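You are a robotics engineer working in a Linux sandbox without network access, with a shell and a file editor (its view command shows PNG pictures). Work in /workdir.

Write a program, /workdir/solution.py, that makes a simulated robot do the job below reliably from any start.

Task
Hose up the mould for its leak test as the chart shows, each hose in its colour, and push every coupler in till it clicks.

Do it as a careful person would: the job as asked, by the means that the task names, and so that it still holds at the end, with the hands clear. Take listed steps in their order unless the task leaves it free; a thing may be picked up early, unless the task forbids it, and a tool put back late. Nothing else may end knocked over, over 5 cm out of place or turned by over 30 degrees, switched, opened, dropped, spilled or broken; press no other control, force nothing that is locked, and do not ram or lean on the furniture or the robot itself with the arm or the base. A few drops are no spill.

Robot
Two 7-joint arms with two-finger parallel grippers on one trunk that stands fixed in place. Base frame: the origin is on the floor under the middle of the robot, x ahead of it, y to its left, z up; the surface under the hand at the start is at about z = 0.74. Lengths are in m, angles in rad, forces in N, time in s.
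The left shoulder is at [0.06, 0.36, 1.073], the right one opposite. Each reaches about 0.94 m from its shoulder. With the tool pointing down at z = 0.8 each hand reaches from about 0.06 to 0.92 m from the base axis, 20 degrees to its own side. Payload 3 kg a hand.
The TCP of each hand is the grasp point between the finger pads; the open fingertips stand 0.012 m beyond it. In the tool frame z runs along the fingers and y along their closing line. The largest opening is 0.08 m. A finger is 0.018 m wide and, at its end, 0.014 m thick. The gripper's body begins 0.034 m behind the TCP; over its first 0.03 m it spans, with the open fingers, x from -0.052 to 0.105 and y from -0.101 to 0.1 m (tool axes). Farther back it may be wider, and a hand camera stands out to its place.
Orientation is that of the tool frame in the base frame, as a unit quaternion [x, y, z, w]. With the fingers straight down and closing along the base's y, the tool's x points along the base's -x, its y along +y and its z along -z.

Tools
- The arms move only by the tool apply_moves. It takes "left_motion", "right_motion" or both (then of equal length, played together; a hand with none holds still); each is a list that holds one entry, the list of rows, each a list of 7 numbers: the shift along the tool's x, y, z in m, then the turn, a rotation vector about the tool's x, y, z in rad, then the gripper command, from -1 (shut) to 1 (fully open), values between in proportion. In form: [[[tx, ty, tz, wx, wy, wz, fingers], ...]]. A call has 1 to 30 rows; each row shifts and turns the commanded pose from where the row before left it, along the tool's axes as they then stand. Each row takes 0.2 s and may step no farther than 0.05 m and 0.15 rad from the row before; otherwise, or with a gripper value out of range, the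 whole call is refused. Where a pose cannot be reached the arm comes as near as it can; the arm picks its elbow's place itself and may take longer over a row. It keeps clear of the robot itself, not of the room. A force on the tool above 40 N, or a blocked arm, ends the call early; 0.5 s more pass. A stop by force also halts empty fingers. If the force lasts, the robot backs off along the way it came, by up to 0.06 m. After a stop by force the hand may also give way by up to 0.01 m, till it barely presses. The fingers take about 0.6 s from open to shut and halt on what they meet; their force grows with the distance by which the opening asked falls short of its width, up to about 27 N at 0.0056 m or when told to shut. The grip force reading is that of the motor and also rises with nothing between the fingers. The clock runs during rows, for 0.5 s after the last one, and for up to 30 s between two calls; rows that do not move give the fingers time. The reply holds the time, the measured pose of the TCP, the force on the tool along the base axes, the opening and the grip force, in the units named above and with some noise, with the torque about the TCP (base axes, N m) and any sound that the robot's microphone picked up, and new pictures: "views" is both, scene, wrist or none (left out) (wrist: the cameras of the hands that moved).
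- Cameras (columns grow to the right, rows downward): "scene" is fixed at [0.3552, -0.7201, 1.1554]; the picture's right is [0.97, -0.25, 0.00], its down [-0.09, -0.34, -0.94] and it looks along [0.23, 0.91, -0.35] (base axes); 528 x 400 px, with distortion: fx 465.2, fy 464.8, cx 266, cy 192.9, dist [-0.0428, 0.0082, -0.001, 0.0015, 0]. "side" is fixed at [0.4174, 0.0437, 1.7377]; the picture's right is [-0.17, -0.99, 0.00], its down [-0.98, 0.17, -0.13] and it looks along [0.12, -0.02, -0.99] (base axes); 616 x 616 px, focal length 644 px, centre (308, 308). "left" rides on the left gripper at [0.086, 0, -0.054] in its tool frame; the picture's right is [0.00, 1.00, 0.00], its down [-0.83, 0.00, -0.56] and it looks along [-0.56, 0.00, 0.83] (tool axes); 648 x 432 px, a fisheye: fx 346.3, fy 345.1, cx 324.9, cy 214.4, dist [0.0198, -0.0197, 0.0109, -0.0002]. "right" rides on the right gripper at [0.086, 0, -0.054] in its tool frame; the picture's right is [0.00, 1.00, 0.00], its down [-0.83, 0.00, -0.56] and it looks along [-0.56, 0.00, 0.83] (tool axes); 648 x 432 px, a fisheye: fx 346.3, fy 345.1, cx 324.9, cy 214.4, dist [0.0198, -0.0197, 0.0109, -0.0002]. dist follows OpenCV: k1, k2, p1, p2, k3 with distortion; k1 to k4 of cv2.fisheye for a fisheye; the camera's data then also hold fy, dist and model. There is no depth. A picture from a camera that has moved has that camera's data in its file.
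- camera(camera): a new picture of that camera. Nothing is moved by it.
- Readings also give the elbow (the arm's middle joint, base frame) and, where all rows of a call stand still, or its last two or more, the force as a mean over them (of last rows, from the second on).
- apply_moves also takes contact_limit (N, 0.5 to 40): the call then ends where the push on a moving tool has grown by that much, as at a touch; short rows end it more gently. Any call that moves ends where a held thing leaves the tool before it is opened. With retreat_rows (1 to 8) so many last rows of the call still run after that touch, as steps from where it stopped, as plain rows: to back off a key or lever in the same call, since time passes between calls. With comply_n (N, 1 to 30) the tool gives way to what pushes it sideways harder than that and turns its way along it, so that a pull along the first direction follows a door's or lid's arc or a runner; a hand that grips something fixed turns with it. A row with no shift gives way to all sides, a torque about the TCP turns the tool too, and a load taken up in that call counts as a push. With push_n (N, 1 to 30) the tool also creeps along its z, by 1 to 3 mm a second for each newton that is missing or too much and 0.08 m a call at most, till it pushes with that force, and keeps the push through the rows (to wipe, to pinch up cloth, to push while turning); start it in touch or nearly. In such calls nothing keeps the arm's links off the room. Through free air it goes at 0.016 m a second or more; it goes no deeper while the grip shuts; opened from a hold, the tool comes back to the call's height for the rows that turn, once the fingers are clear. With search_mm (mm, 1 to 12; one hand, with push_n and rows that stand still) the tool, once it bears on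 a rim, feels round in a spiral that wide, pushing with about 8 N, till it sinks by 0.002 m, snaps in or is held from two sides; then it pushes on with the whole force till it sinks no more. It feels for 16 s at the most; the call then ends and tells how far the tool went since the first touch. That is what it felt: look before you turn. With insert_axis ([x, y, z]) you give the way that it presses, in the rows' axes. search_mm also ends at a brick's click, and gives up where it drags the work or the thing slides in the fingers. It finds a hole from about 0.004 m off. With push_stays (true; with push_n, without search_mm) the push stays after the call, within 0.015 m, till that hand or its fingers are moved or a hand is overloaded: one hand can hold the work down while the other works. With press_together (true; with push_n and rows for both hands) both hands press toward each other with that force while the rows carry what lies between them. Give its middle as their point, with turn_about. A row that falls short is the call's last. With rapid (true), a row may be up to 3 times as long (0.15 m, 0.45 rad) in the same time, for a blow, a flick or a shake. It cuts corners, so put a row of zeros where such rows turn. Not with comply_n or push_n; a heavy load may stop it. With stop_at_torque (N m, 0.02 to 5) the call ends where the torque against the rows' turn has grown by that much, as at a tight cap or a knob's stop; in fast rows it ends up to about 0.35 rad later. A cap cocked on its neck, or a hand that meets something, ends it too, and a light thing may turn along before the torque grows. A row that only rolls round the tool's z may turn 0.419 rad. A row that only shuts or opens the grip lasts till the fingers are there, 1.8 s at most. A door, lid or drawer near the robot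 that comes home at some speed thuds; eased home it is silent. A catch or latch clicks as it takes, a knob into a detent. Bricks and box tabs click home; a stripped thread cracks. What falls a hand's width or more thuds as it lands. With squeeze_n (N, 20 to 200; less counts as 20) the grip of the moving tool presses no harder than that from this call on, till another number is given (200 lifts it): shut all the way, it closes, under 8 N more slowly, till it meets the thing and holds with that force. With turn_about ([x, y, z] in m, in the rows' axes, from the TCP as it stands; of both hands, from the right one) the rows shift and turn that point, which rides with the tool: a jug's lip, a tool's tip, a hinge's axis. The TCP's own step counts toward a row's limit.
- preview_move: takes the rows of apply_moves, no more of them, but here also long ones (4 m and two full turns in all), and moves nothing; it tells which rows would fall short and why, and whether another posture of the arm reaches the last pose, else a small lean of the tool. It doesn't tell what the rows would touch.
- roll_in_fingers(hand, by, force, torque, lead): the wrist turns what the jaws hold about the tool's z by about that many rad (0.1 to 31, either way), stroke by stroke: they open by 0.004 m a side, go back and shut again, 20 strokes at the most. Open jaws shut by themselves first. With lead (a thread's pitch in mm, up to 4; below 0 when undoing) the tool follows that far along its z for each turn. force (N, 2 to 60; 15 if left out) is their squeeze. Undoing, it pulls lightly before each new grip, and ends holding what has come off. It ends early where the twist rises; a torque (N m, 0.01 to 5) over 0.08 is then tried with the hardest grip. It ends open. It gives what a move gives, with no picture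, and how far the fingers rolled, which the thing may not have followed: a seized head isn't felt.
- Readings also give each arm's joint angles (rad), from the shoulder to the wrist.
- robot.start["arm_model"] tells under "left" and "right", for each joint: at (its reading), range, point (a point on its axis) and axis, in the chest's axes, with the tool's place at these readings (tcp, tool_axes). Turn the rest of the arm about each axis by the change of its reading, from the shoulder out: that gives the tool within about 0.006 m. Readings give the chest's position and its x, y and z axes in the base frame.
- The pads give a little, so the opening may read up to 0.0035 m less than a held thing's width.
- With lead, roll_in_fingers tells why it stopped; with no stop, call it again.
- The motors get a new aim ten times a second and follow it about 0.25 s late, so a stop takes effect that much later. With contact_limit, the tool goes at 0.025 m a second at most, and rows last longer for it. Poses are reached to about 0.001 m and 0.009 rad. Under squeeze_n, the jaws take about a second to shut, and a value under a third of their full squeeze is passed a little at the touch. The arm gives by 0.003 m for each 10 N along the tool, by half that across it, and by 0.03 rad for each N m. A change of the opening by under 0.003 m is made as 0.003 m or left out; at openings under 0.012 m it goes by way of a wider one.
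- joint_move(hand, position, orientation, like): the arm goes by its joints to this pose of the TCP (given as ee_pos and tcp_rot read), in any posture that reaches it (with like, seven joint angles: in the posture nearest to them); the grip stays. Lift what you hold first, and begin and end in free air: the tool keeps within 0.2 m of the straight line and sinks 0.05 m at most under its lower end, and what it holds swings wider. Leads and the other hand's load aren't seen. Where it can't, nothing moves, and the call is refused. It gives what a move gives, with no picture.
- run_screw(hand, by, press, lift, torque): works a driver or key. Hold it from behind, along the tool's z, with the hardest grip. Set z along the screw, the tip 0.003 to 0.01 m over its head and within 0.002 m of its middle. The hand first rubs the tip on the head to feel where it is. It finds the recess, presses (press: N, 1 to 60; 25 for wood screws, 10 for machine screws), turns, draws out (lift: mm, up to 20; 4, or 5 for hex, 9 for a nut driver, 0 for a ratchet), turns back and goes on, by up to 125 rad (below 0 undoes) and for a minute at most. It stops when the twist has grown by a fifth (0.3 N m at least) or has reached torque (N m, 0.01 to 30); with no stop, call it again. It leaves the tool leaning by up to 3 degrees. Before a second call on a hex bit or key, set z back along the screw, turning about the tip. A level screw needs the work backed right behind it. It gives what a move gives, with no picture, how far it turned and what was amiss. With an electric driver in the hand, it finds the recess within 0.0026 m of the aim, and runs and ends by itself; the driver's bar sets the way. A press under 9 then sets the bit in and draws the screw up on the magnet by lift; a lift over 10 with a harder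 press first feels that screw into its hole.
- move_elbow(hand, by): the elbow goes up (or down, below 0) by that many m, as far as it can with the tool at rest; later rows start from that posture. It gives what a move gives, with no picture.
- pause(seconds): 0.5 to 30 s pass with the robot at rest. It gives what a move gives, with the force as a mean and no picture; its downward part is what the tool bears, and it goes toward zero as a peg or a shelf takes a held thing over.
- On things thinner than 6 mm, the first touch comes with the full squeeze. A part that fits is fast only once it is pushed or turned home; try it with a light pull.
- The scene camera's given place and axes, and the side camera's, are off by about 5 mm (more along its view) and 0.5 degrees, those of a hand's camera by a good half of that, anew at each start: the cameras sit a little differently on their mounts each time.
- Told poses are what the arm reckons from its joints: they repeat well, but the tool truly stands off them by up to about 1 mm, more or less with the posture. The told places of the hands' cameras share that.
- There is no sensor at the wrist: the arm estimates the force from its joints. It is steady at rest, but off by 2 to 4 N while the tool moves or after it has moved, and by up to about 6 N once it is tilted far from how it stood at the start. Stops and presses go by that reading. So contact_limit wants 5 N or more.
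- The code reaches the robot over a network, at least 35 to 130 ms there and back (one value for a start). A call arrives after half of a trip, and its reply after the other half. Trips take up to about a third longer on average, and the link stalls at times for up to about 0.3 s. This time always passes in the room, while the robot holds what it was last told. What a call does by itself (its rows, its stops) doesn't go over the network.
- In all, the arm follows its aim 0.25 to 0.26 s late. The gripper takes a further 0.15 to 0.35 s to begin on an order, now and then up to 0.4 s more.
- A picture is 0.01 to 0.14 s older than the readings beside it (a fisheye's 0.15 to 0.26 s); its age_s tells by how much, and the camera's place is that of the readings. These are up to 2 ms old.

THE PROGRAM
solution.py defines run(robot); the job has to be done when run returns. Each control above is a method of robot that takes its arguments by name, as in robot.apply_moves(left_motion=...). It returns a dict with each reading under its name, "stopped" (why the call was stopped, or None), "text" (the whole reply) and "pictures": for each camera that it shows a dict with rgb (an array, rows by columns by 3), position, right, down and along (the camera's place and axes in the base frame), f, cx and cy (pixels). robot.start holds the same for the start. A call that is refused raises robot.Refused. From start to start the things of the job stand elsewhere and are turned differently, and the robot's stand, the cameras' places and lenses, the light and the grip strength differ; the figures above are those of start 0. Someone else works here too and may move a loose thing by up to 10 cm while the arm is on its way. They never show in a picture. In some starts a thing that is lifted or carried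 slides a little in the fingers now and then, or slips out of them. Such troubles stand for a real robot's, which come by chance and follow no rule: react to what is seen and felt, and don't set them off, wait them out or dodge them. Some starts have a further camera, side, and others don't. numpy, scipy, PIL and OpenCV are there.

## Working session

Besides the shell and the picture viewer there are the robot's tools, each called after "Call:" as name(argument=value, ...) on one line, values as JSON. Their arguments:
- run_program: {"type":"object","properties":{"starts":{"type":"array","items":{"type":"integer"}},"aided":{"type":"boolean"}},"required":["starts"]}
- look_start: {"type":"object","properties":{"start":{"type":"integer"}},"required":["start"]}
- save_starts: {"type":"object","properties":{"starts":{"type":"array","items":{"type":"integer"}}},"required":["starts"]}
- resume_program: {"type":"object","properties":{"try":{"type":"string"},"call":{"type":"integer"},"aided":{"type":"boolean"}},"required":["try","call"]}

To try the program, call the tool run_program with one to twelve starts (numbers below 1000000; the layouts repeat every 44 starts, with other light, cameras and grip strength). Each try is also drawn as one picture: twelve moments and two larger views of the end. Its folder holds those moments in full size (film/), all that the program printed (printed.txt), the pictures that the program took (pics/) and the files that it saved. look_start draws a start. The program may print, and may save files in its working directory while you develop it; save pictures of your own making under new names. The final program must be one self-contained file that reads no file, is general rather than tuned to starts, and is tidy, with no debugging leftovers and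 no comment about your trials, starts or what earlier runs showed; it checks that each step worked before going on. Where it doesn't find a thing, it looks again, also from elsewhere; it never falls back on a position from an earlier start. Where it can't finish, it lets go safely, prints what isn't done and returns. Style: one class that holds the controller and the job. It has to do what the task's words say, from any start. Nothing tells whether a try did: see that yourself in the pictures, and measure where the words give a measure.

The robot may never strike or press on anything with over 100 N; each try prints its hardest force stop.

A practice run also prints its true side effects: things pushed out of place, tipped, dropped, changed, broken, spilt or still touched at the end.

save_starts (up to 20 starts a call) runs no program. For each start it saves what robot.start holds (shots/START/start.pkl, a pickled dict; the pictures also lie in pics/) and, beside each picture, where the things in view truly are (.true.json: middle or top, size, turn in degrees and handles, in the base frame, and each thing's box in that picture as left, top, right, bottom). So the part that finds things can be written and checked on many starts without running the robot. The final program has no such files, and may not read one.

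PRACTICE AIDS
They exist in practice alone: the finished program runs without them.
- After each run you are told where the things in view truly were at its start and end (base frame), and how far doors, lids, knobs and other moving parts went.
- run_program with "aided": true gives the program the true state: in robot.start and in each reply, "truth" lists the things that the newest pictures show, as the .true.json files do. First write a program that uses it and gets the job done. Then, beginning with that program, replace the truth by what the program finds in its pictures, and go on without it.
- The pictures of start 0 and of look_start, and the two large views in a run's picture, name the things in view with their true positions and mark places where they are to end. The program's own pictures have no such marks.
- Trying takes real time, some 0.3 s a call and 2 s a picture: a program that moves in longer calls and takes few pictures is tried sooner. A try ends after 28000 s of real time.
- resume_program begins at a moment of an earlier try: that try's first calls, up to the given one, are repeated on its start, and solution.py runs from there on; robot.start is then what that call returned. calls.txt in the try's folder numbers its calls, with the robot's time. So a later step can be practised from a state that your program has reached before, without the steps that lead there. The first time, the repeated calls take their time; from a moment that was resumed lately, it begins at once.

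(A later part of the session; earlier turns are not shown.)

View /workdir/runs/043_start50095/film.png

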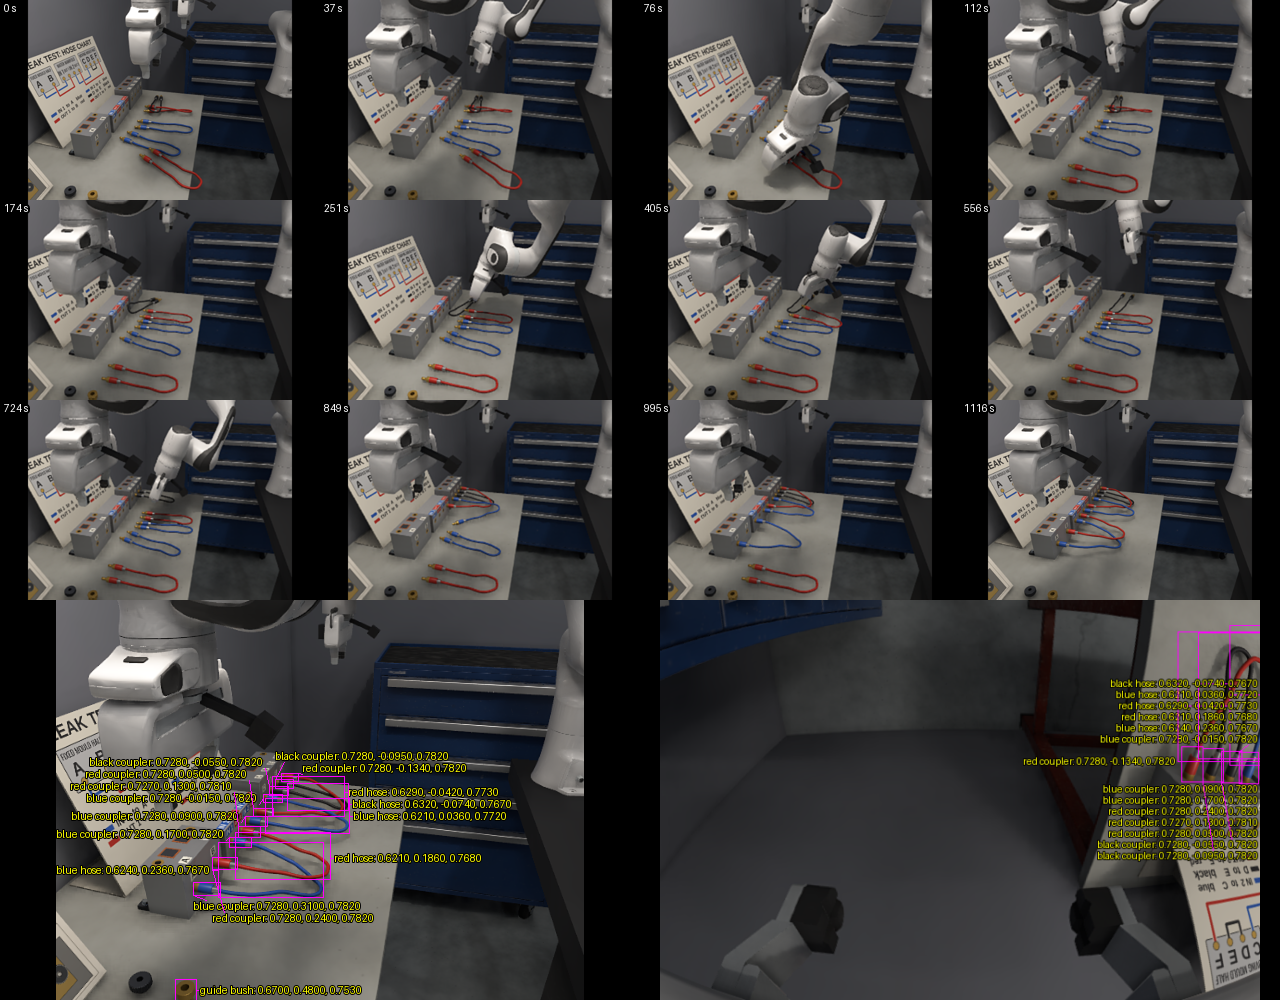

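View /workdir/runs/043_start50103/film.png

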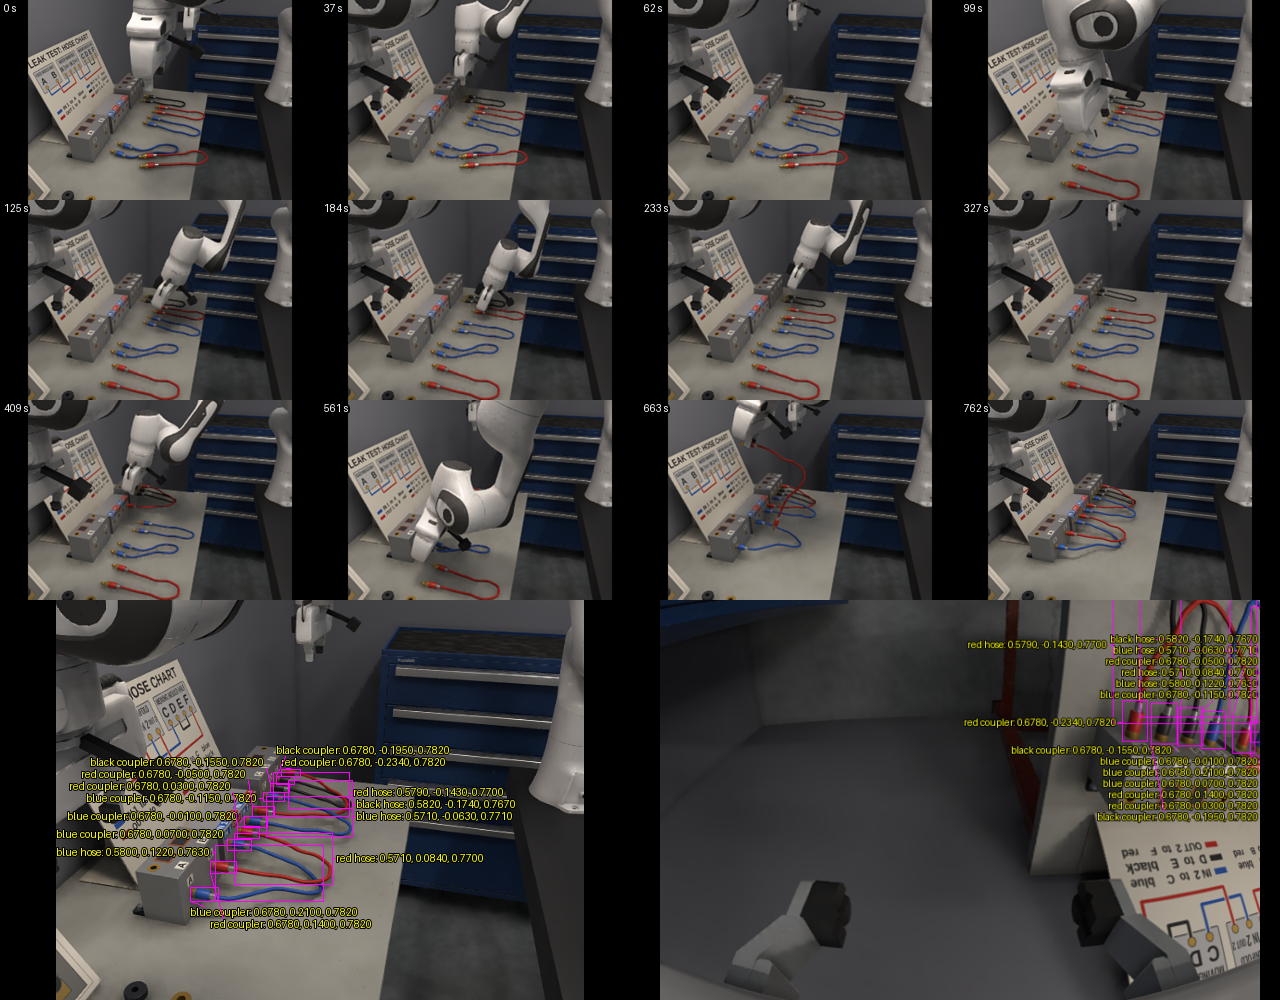

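Call:
run_program(starts=[50072,50073,50074,50075,50076,50077,50078,50079,50080,50081,50082])

```text
start 50072: the program ran to its end; ended at 686 s after 283 calls; force stops 0; side effects: none; picture: runs/044_start50072/film.png
truly, at the start (base frame, m): blue hose middle [0.473, 0.055, 0.744]; blue coupler middle [0.582, 0.033, 0.748], turned -112.0 degrees; blue coupler middle [0.566, -0.006, 0.748], turned -112.0 degrees; blue hose middle [0.524, 0.149, 0.744]; blue coupler middle [0.635, 0.161, 0.748], turned -94.0 degrees; blue coupler middle [0.632, 0.119, 0.748], turned -94.0 degrees; red hose middle [0.491, 0.279, 0.744]; red coupler middle [0.599, 0.254, 0.748], turned -114.0 degrees; red coupler middle [0.582, 0.216, 0.748], turned -114.0 degrees; red hose middle [0.528, -0.144, 0.744]; red coupler middle [0.629, -0.098, 0.748], turned -76.0 degrees; red coupler middle [0.639, -0.139, 0.748], turned -76.0 degrees; black hose middle [0.467, -0.225, 0.744]; black coupler middle [0.558, -0.182, 0.748], turned -77.0 degrees; black coupler middle [0.567, -0.223, 0.748], turned -77.0 degrees; locating ring middle [0.475, 0.38, 0.745], turned -90.0 degrees
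truly, at the end (base frame, m): blue hose middle [0.571, -0.063, 0.77]; blue coupler middle [0.678, -0.01, 0.782], turned -90.0 degrees; blue coupler middle [0.678, -0.115, 0.782], turned -90.0 degrees; blue hose middle [0.574, 0.14, 0.768]; blue coupler middle [0.678, 0.21, 0.782], turned -89.0 degrees; blue coupler middle [0.678, 0.07, 0.782], turned -90.0 degrees; red hose middle [0.571, 0.085, 0.77]; red coupler middle [0.678, 0.14, 0.782], turned -90.0 degrees; red coupler middle [0.678, 0.03, 0.782], turned -90.0 degrees; red hose middle [0.579, -0.143, 0.77]; red coupler middle [0.678, -0.05, 0.782], turned -89.0 degrees; red coupler middle [0.678, -0.234, 0.782], turned -91.0 degrees; black hose middle [0.582, -0.173, 0.767]; black coupler middle [0.678, -0.155, 0.782], turned -90.0 degrees; black coupler middle [0.678, -0.195, 0.782], turned -90.0 degrees; guide bush middle [0.62, 0.44, 0.753], turned -90.0 degrees

start 50073: the program ran to its end; ended at 733 s after 302 calls; force stops 0; side effects: none; picture: runs/044_start50073/film.png
truly, at the start (base frame, m): blue hose middle [0.585, 0.048, 0.744]; blue coupler middle [0.673, 0.115, 0.748], turned -64.0 degrees; blue coupler middle [0.692, 0.077, 0.748], turned -63.0 degrees; blue hose middle [0.553, 0.279, 0.744]; blue coupler middle [0.657, 0.24, 0.748], turned -121.0 degrees; blue coupler middle [0.636, 0.204, 0.748], turned -121.0 degrees; red hose middle [0.561, 0.375, 0.744]; red coupler middle [0.668, 0.348, 0.748], turned -115.0 degrees; red coupler middle [0.651, 0.31, 0.748], turned -115.0 degrees; red hose middle [0.572, -0.029, 0.744]; red coupler middle [0.677, 0.008, 0.748], turned -81.0 degrees; red coupler middle [0.683, -0.034, 0.748], turned -81.0 degrees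; black hose middle [0.58, -0.125, 0.744]; black coupler middle [0.667, -0.078, 0.748], turned -74.0 degrees; black coupler middle [0.679, -0.118, 0.748], turned -74.0 degrees; locating ring middle [0.525, 0.48, 0.745], turned -90.0 degrees
truly, at the end (base frame, m): blue hose middle [0.621, 0.037, 0.77]; blue coupler middle [0.728, 0.09, 0.782], turned -90.0 degrees; blue coupler middle [0.728, -0.015, 0.782], turned -90.0 degrees; blue hose middle [0.624, 0.24, 0.768]; blue coupler middle [0.728, 0.31, 0.782], turned -89.0 degrees; blue coupler middle [0.728, 0.17, 0.782], turned -90.0 degrees; red hose middle [0.621, 0.186, 0.769]; red coupler middle [0.728, 0.24, 0.782], turned -90.0 degrees; red coupler middle [0.728, 0.13, 0.782], turned -90.0 degrees; red hose middle [0.629, -0.043, 0.77]; red coupler middle [0.728, 0.05, 0.782], turned -89.0 degrees; red coupler middle [0.728, -0.134, 0.782], turned -91.0 degrees; black hose middle [0.632, -0.074, 0.767]; black coupler middle [0.728, -0.055, 0.782], turned -90.0 degrees; black coupler middle [0.728, -0.095, 0.782], turned -90.0 degrees; guide bush middle [0.67, 0.48, 0.753], turned -90.0 degrees

start 50074: the program ran to its end; ended at 795 s after 322 calls; force stops 0; side effects: none; picture: runs/044_start50074/film.png
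truly, at the start (base frame, m): blue hose middle [0.601, -0.068, 0.748]; blue coupler middle [0.711, -0.055, 0.748], turned -92.0 degrees; blue coupler middle [0.71, -0.078, 0.748], turned -85.0 degrees; blue hose middle [0.564, -0.011, 0.746]; blue coupler middle [0.637, 0.071, 0.748], turned -51.0 degrees; blue coupler middle [0.65, 0.055, 0.748], turned -43.0 degrees; red hose middle [0.691, 0.195, 0.744]; red coupler middle [0.783, 0.257, 0.748], turned -67.0 degrees; red coupler middle [0.8, 0.219, 0.748], turned -67.0 degrees; red hose middle [0.601, -0.179, 0.744]; red coupler middle [0.699, -0.128, 0.748], turned -73.0 degrees; red coupler middle [0.711, -0.168, 0.748], turned -73.0 degrees; black hose middle [0.554, -0.286, 0.744]; black coupler middle [0.64, -0.236, 0.748], turned -72.0 degrees; black coupler middle [0.653, -0.276, 0.748], turned -72.0 degrees; locating ring middle [0.575, 0.33, 0.745], turned -90.0 degrees
truly, at the end (base frame, m): blue hose middle [0.671, -0.111, 0.776]; blue coupler middle [0.778, -0.165, 0.782], turned 90.0 degrees; blue coupler middle [0.778, -0.06, 0.782], turned 90.0 degrees; blue hose middle [0.674, 0.091, 0.767]; blue coupler middle [0.778, 0.16, 0.782], turned -90.0 degrees; blue coupler middle [0.778, 0.02, 0.782], turned -90.0 degrees; red hose middle [0.671, 0.034, 0.77]; red coupler middle [0.778, 0.09, 0.782], turned -89.0 degrees; red coupler middle [0.778, -0.02, 0.782], turned -90.0 degrees; red hose middle [0.679, -0.193, 0.772]; red coupler middle [0.778, -0.1, 0.782], turned -89.0 degrees; red coupler middle [0.778, -0.284, 0.782], turned -91.0 degrees; black hose middle [0.682, -0.224, 0.768]; black coupler middle [0.778, -0.205, 0.782], turned -90.0 degrees; black coupler middle [0.778, -0.245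, 0.782], turned -90.0 degrees; sprue bush middle [0.648, 0.495, 0.759], turned -90.0 degrees

start 50075: the program ran to its end; ended at 733 s after 302 calls; force stops 0; side effects: none; picture: runs/044_start50075/film.png
truly, at the start (base frame, m): blue hose middle [0.617, 0.034, 0.744]; blue coupler middle [0.732, 0.027, 0.748], turned -105.0 degrees; blue coupler middle [0.707, -0.037, 0.748], turned -116.0 degrees; blue hose middle [0.555, 0.117, 0.747]; blue coupler middle [0.667, 0.12, 0.749], turned 105.0 degrees; blue coupler middle [0.652, 0.177, 0.749], turned 111.0 degrees; red hose middle [0.619, 0.307, 0.744]; red coupler middle [0.724, 0.266, 0.748], turned -127.0 degrees; red coupler middle [0.698, 0.233, 0.748], turned -127.0 degrees; red hose middle [0.563, -0.135, 0.744]; red coupler middle [0.66, -0.081, 0.748], turned -72.0 degrees; red coupler middle [0.673, -0.121, 0.748], turned -72.0 degrees; black hose middle [0.61, -0.284, 0.744]; black coupler middle [0.676, -0.209, 0.748], turned -54.0 degrees; black coupler middle [0.701, -0.243, 0.748], turned -54.0 degrees; locating ring middle [0.575, 0.38, 0.745], turned -90.0 degrees
truly, at the end (base frame, m): blue hose middle [0.671, -0.063, 0.772]; blue coupler middle [0.778, -0.01, 0.782], turned -90.0 degrees; blue coupler middle [0.778, -0.115, 0.782], turned -90.0 degrees; blue hose middle [0.673, 0.14, 0.773]; blue coupler middle [0.778, 0.071, 0.782], turned 89.0 degrees; blue coupler middle [0.778, 0.21, 0.782], turned 91.0 degrees; red hose middle [0.671, 0.081, 0.772]; red coupler middle [0.778, 0.14, 0.782], turned -90.0 degrees; red coupler middle [0.778, 0.03, 0.782], turned -90.0 degrees; red hose middle [0.678, -0.143, 0.771]; red coupler middle [0.778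, -0.05, 0.782], turned -89.0 degrees; red coupler middle [0.778, -0.234, 0.782], turned -91.0 degrees; black hose middle [0.682, -0.173, 0.768]; black coupler middle [0.778, -0.155, 0.782], turned -90.0 degrees; black coupler middle [0.778, -0.195, 0.782], turned -90.0 degrees; guide bush middle [0.72, 0.44, 0.753], turned -90.0 degrees

start 50076: the program ran to its end; ended at 729 s after 301 calls; force stops 0; side effects: none; picture: runs/044_start50076/film.png
truly, at the start (base frame, m): blue hose middle [0.595, 0.071, 0.746]; blue coupler middle [0.68, 0.143, 0.748], turned -61.0 degrees; blue coupler middle [0.703, 0.104, 0.748], turned -62.0 degrees; blue hose middle [0.55, 0.244, 0.744]; blue coupler middle [0.662, 0.248, 0.748], turned -99.0 degrees; blue coupler middle [0.655, 0.207, 0.748], turned -99.0 degrees; red hose middle [0.561, 0.329, 0.744]; red coupler middle [0.659, 0.38, 0.748], turned -74.0 degrees; red coupler middle [0.671, 0.34, 0.748], turned -74.0 degrees; red hose middle [0.532, 0.069, 0.751]; red coupler middle [0.637, 0.041, 0.749], turned -116.0 degrees; red coupler middle [0.628, 0.016, 0.749], turned -110.0 degrees; black hose middle [0.552, -0.151, 0.744]; black coupler middle [0.641, -0.105, 0.748], turned -75.0 degrees; black coupler middle [0.652, -0.146, 0.748], turned -75.0 degrees; locating ring middle [0.525, 0.48, 0.745], turned -90.0 degrees
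truly, at the end (base frame, m): blue hose middle [0.62, 0.037, 0.77]; blue coupler middle [0.728, 0.09, 0.782], turned -90.0 degrees; blue coupler middle [0.727, -0.015, 0.782], turned -90.0 degrees; blue hose middle [0.624, 0.24, 0.767]; blue coupler middle [0.728, 0.31, 0.782], turned -89.0 degrees; blue coupler middle [0.728, 0.17, 0.782], turned -90.0 degrees; red hose middle [0.621, 0.185, 0.769]; red coupler middle [0.728, 0.24, 0.782], turned -90.0 degrees; red coupler middle [0.728, 0.13, 0.782], turned -90.0 degrees; red hose middle [0.629, -0.043, 0.77]; red coupler middle [0.728, 0.05, 0.782], turned -89.0 degrees; red coupler middle [0.728, -0.134, 0.782], turned -92.0 degrees; black hose middle [0.632, -0.073, 0.768]; black coupler middle [0.728, -0.055, 0.782], turned -90.0 degrees; black coupler middle [0.728, -0.095, 0.782], turned -90.0 degrees; guide bush middle [0.67, 0.48, 0.753], turned -90.0 degrees

start 50077: the program ran to its end; ended at 753 s after 322 calls; force stops 0; side effects: none; picture: runs/044_start50077/film.png
truly, at the start (base frame, m): blue hose middle [0.519, 0.023, 0.744]; blue coupler middle [0.62, 0.069, 0.748], turned -76.0 degrees; blue coupler middle [0.63, 0.029, 0.748], turned -76.0 degrees; blue hose middle [0.581, 0.183, 0.744]; blue coupler middle [0.692, 0.173, 0.748], turned -106.0 degrees; blue coupler middle [0.68, 0.132, 0.748], turned -106.0 degrees; red hose middle [0.512, 0.286, 0.744]; red coupler middle [0.622, 0.27, 0.748], turned -109.0 degrees; red coupler middle [0.608, 0.23, 0.748], turned -109.0 degrees; red hose middle [0.516, -0.074, 0.744]; red coupler middle [0.619, -0.033, 0.748], turned -79.0 degrees; red coupler middle [0.627, -0.075, 0.748], turned -79.0 degrees; black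 hose middle [0.592, -0.149, 0.744]; black coupler middle [0.69, -0.17, 0.748], turned -114.0 degrees; black coupler middle [0.673, -0.208, 0.748], turned -114.0 degrees; return spring middle [0.605, 0.435, 0.75], turned -90.0 degrees
truly, at the end (base frame, m): blue hose middle [0.621, -0.013, 0.771]; blue coupler middle [0.728, 0.04, 0.782], turned -90.0 degrees; blue coupler middle [0.728, -0.065, 0.782], turned -90.0 degrees; blue hose middle [0.624, 0.19, 0.767]; blue coupler middle [0.728, 0.26, 0.782], turned -89.0 degrees; blue coupler middle [0.728, 0.12, 0.782], turned -90.0 degrees; red hose middle [0.621, 0.135, 0.769]; red coupler middle [0.728, 0.19, 0.782], turned -90.0 degrees; red coupler middle [0.728, 0.08, 0.782], turned -90.0 degrees; red hose middle [0.628, -0.092, 0.77]; red coupler middle [0.728, 0.0, 0.782], turned -89.0 degrees; red coupler middle [0.728, -0.184, 0.782], turned -91.0 degrees; black hose middle [0.632, -0.123, 0.767]; black coupler middle [0.728, -0.105, 0.782], turned -90.0 degrees; black coupler middle [0.728, -0.145, 0.782], turned -90.0 degrees; guide bush middle [0.67, 0.43, 0.753], turned -90.0 degrees

start 50078: the program ran to its end; ended at 742 s after 303 calls; force stops 0; side effects: none; picture: runs/044_start50078/film.png
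truly, at the start (base frame, m): blue hose middle [0.526, 0.076, 0.744]; blue coupler middle [0.62, 0.135, 0.748], turned -69.0 degrees; blue coupler middle [0.636, 0.096, 0.748], turned -69.0 degrees; blue hose middle [0.466, 0.21, 0.744]; blue coupler middle [0.572, 0.243, 0.748], turned -83.0 degrees; blue coupler middle [0.577, 0.202, 0.748], turned -83.0 degrees; red hose middle [0.491, 0.285, 0.744]; red coupler middle [0.585, 0.343, 0.748], turned -69.0 degrees; red coupler middle [0.6, 0.304, 0.748], turned -69.0 degrees; red hose middle [0.506, -0.032, 0.744]; red coupler middle [0.611, 0.008, 0.748], turned -79.0 degrees; red coupler middle [0.616, -0.032, 0.748], turned -78.0 degrees; black hose middle [0.608, -0.054, 0.755]; black coupler middle [0.667, -0.132, 0.749], turned -155.0 degrees; black coupler middle [0.646, -0.144, 0.748], turned -146.0 degrees; locating ring middle [0.475, 0.48, 0.745], turned -90.0 degrees
truly, at the end (base frame, m): blue hose middle [0.571, 0.037, 0.77]; blue coupler middle [0.678, 0.09, 0.782], turned -90.0 degrees; blue coupler middle [0.678, -0.015, 0.782], turned -90.0 degrees; blue hose middle [0.574, 0.24, 0.766]; blue coupler middle [0.678, 0.31, 0.782], turned -89.0 degrees; blue coupler middle [0.678, 0.17, 0.782], turned -90.0 degrees; red hose middle [0.571, 0.185, 0.77]; red coupler middle [0.678, 0.24, 0.782], turned -90.0 degrees; red coupler middle [0.678, 0.13, 0.782], turned -90.0 degrees; red hose middle [0.579, -0.043, 0.77]; red coupler middle [0.678, 0.05, 0.782], turned -89.0 degrees; red coupler middle [0.678, -0.134, 0.782], turned -91.0 degrees; black hose middle [0.582, -0.073, 0.767]; black coupler middle [0.678, -0.055, 0.782], turned -90.0 degrees; black coupler middle [0.678, -0.095, 0.782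], turned -90.0 degrees; guide bush middle [0.62, 0.48, 0.753], turned -90.0 degrees

start 50079: the program ran to its end; ended at 821 s after 338 calls; force stops 0; side effects: none; picture: runs/044_start50079/film.png
truly, at the start (base frame, m): blue hose middle [0.628, 0.013, 0.744]; blue coupler middle [0.722, 0.073, 0.748], turned -68.0 degrees; blue coupler middle [0.737, 0.034, 0.748], turned -68.0 degrees; blue hose middle [0.56, 0.137, 0.744]; blue coupler middle [0.669, 0.156, 0.748], turned -91.0 degrees; blue coupler middle [0.669, 0.114, 0.748], turned -91.0 degrees; red hose middle [0.627, 0.23, 0.744]; red coupler middle [0.724, 0.284, 0.748], turned -72.0 degrees; red coupler middle [0.737, 0.244, 0.748], turned -72.0 degrees; red hose middle [0.572, -0.101, 0.751]; red coupler middle [0.65, -0.028, 0.748], turned 138.0 degrees; red coupler middle [0.672, -0.065, 0.748], turned 106.0 degrees; black hose middle [0.597, -0.096, 0.748]; black coupler middle [0.691, -0.132, 0.748], turned -124.0 degrees; black coupler middle [0.662, -0.173, 0.748], turned -126.0 degrees; locating ring middle [0.575, 0.43, 0.745], turned -90.0 degrees
truly, at the end (base frame, m): blue hose middle [0.67, -0.014, 0.773]; blue coupler middle [0.778, 0.04, 0.782], turned -89.0 degrees; blue coupler middle [0.778, -0.065, 0.782], turned -90.0 degrees; blue hose middle [0.674, 0.191, 0.767]; blue coupler middle [0.778, 0.26, 0.782], turned -89.0 degrees; blue coupler middle [0.778, 0.121, 0.782], turned -91.0 degrees; red hose middle [0.671, 0.135, 0.769]; red coupler middle [0.778, 0.19, 0.782], turned -90.0 degrees; red coupler middle [0.778, 0.08, 0.782], turned -90.0 degrees; red hose middle [0.679, -0.092, 0.776]; red coupler middle [0.778, -0.184, 0.782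], turned 89.0 degrees; red coupler middle [0.778, 0.0, 0.782], turned 91.0 degrees; black hose middle [0.681, -0.124, 0.774]; black coupler middle [0.778, -0.145, 0.782], turned 90.0 degrees; black coupler middle [0.778, -0.105, 0.782], turned 90.0 degrees; guide bush middle [0.72, 0.43, 0.753], turned -90.0 degrees

start 50080: the program ran to its end; ended at 687 s after 302 calls; force stops 0; side effects: none; picture: runs/044_start50080/film.png
truly, at the start (base frame, m): blue hose middle [0.584, 0.038, 0.75]; blue coupler middle [0.693, 0.063, 0.748], turned -88.0 degrees; blue coupler middle [0.693, 0.032, 0.749], turned -81.0 degrees; blue hose middle [0.616, 0.177, 0.744]; blue coupler middle [0.726, 0.194, 0.748], turned -92.0 degrees; blue coupler middle [0.725, 0.152, 0.748], turned -92.0 degrees; red hose middle [0.518, 0.241, 0.744]; red coupler middle [0.627, 0.263, 0.748], turned -90.0 degrees; red coupler middle [0.628, 0.221, 0.748], turned -90.0 degrees; red hose middle [0.615, 0.004, 0.748]; red coupler middle [0.707, -0.052, 0.748], turned 64.0 degrees; red coupler middle [0.684, -0.075, 0.75], turned 33.0 degrees; black hose middle [0.585, -0.153, 0.744]; black coupler middle [0.684, -0.166, 0.748], turned -110.0 degrees; black coupler middle [0.67, -0.205, 0.748], turned -109.0 degrees; locating ring middle [0.575, 0.43, 0.745], turned -90.0 degrees
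truly, at the end (base frame, m): blue hose middle [0.671, -0.015, 0.77]; blue coupler middle [0.778, 0.04, 0.782], turned -90.0 degrees; blue coupler middle [0.778, -0.065, 0.782], turned -90.0 degrees; blue hose middle [0.674, 0.19, 0.766]; blue coupler middle [0.778, 0.26, 0.782], turned -89.0 degrees; blue coupler middle [0.778, 0.12, 0.782], turned -90.0 degrees; red hose middle [0.671, 0.134, 0.769]; red coupler middle [0.778, 0.19, 0.781], turned -90.0 degrees; red coupler middle [0.778, 0.08, 0.782], turned -90.0 degrees; red hose middle [0.678, -0.092, 0.77]; red coupler middle [0.778, 0.0, 0.782], turned -89.0 degrees; red coupler middle [0.778, -0.184, 0.782], turned -91.0 degrees; black hose middle [0.682, -0.124, 0.767]; black coupler middle [0.778, -0.105, 0.782], turned -90.0 degrees; black coupler middle [0.778, -0.145, 0.782], turned -90.0 degrees; guide bush middle [0.72, 0.43, 0.753], turned -90.0 degrees

start 50081: the program ran to its end; ended at 766 s after 323 calls; force stops 0; side effects: none; picture: runs/044_start50081/film.png
truly, at the start (base frame, m): blue hose middle [0.607, 0.029, 0.744]; blue coupler middle [0.714, 0.061, 0.748], turned -84.0 degrees; blue coupler middle [0.718, 0.02, 0.748], turned -84.0 degrees; blue hose middle [0.623, 0.163, 0.744]; blue coupler middle [0.735, 0.159, 0.748], turned -103.0 degrees; blue coupler middle [0.725, 0.118, 0.748], turned -103.0 degrees; red hose middle [0.638, 0.318, 0.744]; red coupler middle [0.749, 0.314, 0.748], turned -103.0 degrees; red coupler middle [0.739, 0.273, 0.748], turned -103.0 degrees; red hose middle [0.642, -0.131, 0.754]; red coupler middle [0.733, -0.072, 0.748], turned 131.0 degrees; red coupler middle [0.741, -0.095, 0.749], turned 102.0 degrees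; black hose middle [0.561, -0.117, 0.748]; black coupler middle [0.655, -0.145, 0.749], turned -118.0 degrees; black coupler middle [0.646, -0.167, 0.748], turned -109.0 degrees; locating ring middle [0.575, 0.43, 0.745], turned -90.0 degrees
truly, at the end (base frame, m): blue hose middle [0.671, -0.014, 0.772]; blue coupler middle [0.778, 0.04, 0.782], turned -90.0 degrees; blue coupler middle [0.778, -0.065, 0.782], turned -90.0 degrees; blue hose middle [0.674, 0.19, 0.767]; blue coupler middle [0.778, 0.26, 0.782], turned -89.0 degrees; blue coupler middle [0.778, 0.12, 0.782], turned -90.0 degrees; red hose middle [0.671, 0.136, 0.769]; red coupler middle [0.778, 0.19, 0.782], turned -89.0 degrees; red coupler middle [0.778, 0.08, 0.781], turned -90.0 degrees; red hose middle [0.679, -0.092, 0.774]; red coupler middle [0.778, -0.184, 0.782], turned 89.0 degrees; red coupler middle [0.778, 0.0, 0.782], turned 91.0 degrees; black hose middle [0.681, -0.124, 0.768]; black coupler middle [0.777, -0.105, 0.782], turned -90.0 degrees; black coupler middle [0.778, -0.145, 0.782], turned -90.0 degrees; guide bush middle [0.72, 0.43, 0.753], turned -90.0 degrees

start 50082: the program ran to its end; ended at 1044 s after 419 calls; force stops 0; side effects: none; picture: runs/044_start50082/film.png
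truly, at the start (base frame, m): blue hose middle [0.535, 0.016, 0.747]; blue coupler middle [0.637, 0.065, 0.748], turned -75.0 degrees; blue coupler middle [0.645, 0.021, 0.749], turned -76.0 degrees; blue hose middle [0.556, 0.144, 0.744]; blue coupler middle [0.666, 0.166, 0.748], turned -89.0 degrees; blue coupler middle [0.666, 0.124, 0.748], turned -89.0 degrees; red hose middle [0.578, 0.267, 0.744]; red coupler middle [0.689, 0.275, 0.748], turned -97.0 degrees; red coupler middle [0.684, 0.233, 0.748], turned -97.0 degrees; red hose middle [0.549, 0.017, 0.748]; red coupler middle [0.654, -0.024, 0.748], turned -122.0 degrees; red coupler middle [0.626, -0.062, 0.748], turned -124.0 degrees; black hose middle [0.591, -0.198, 0.744]; black coupler middle [0.689, -0.182, 0.748], turned -93.0 degrees; black coupler middle [0.687, -0.224, 0.748], turned -93.0 degrees; locating ring middle [0.525, 0.43, 0.745], turned -90.0 degrees
truly, at the end (base frame, m): blue hose middle [0.621, -0.014, 0.771]; blue coupler middle [0.728, 0.04, 0.781], turned -90.0 degrees; blue coupler middle [0.728, -0.065, 0.782], turned -90.0 degrees; blue hose middle [0.624, 0.191, 0.766]; blue coupler middle [0.728, 0.26, 0.782], turned -90.0 degrees; blue coupler middle [0.728, 0.121, 0.781], turned -90.0 degrees; red hose middle [0.621, 0.135, 0.77]; red coupler middle [0.728, 0.19, 0.782], turned -90.0 degrees; red coupler middle [0.728, 0.08, 0.782], turned -90.0 degrees; red hose middle [0.628, -0.093, 0.772]; red coupler middle [0.728, 0.0, 0.782], turned -89.0 degrees; red coupler middle [0.728, -0.184, 0.782], turned -91.0 degrees; black hose middle [0.632, -0.124, 0.769]; black coupler middle [0.728, -0.105, 0.782], turned -90.0 degrees; black coupler middle [0.728, -0.145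, 0.782], turned -90.0 degrees; guide bush middle [0.67, 0.43, 0.753], turned -90.0 degrees
```

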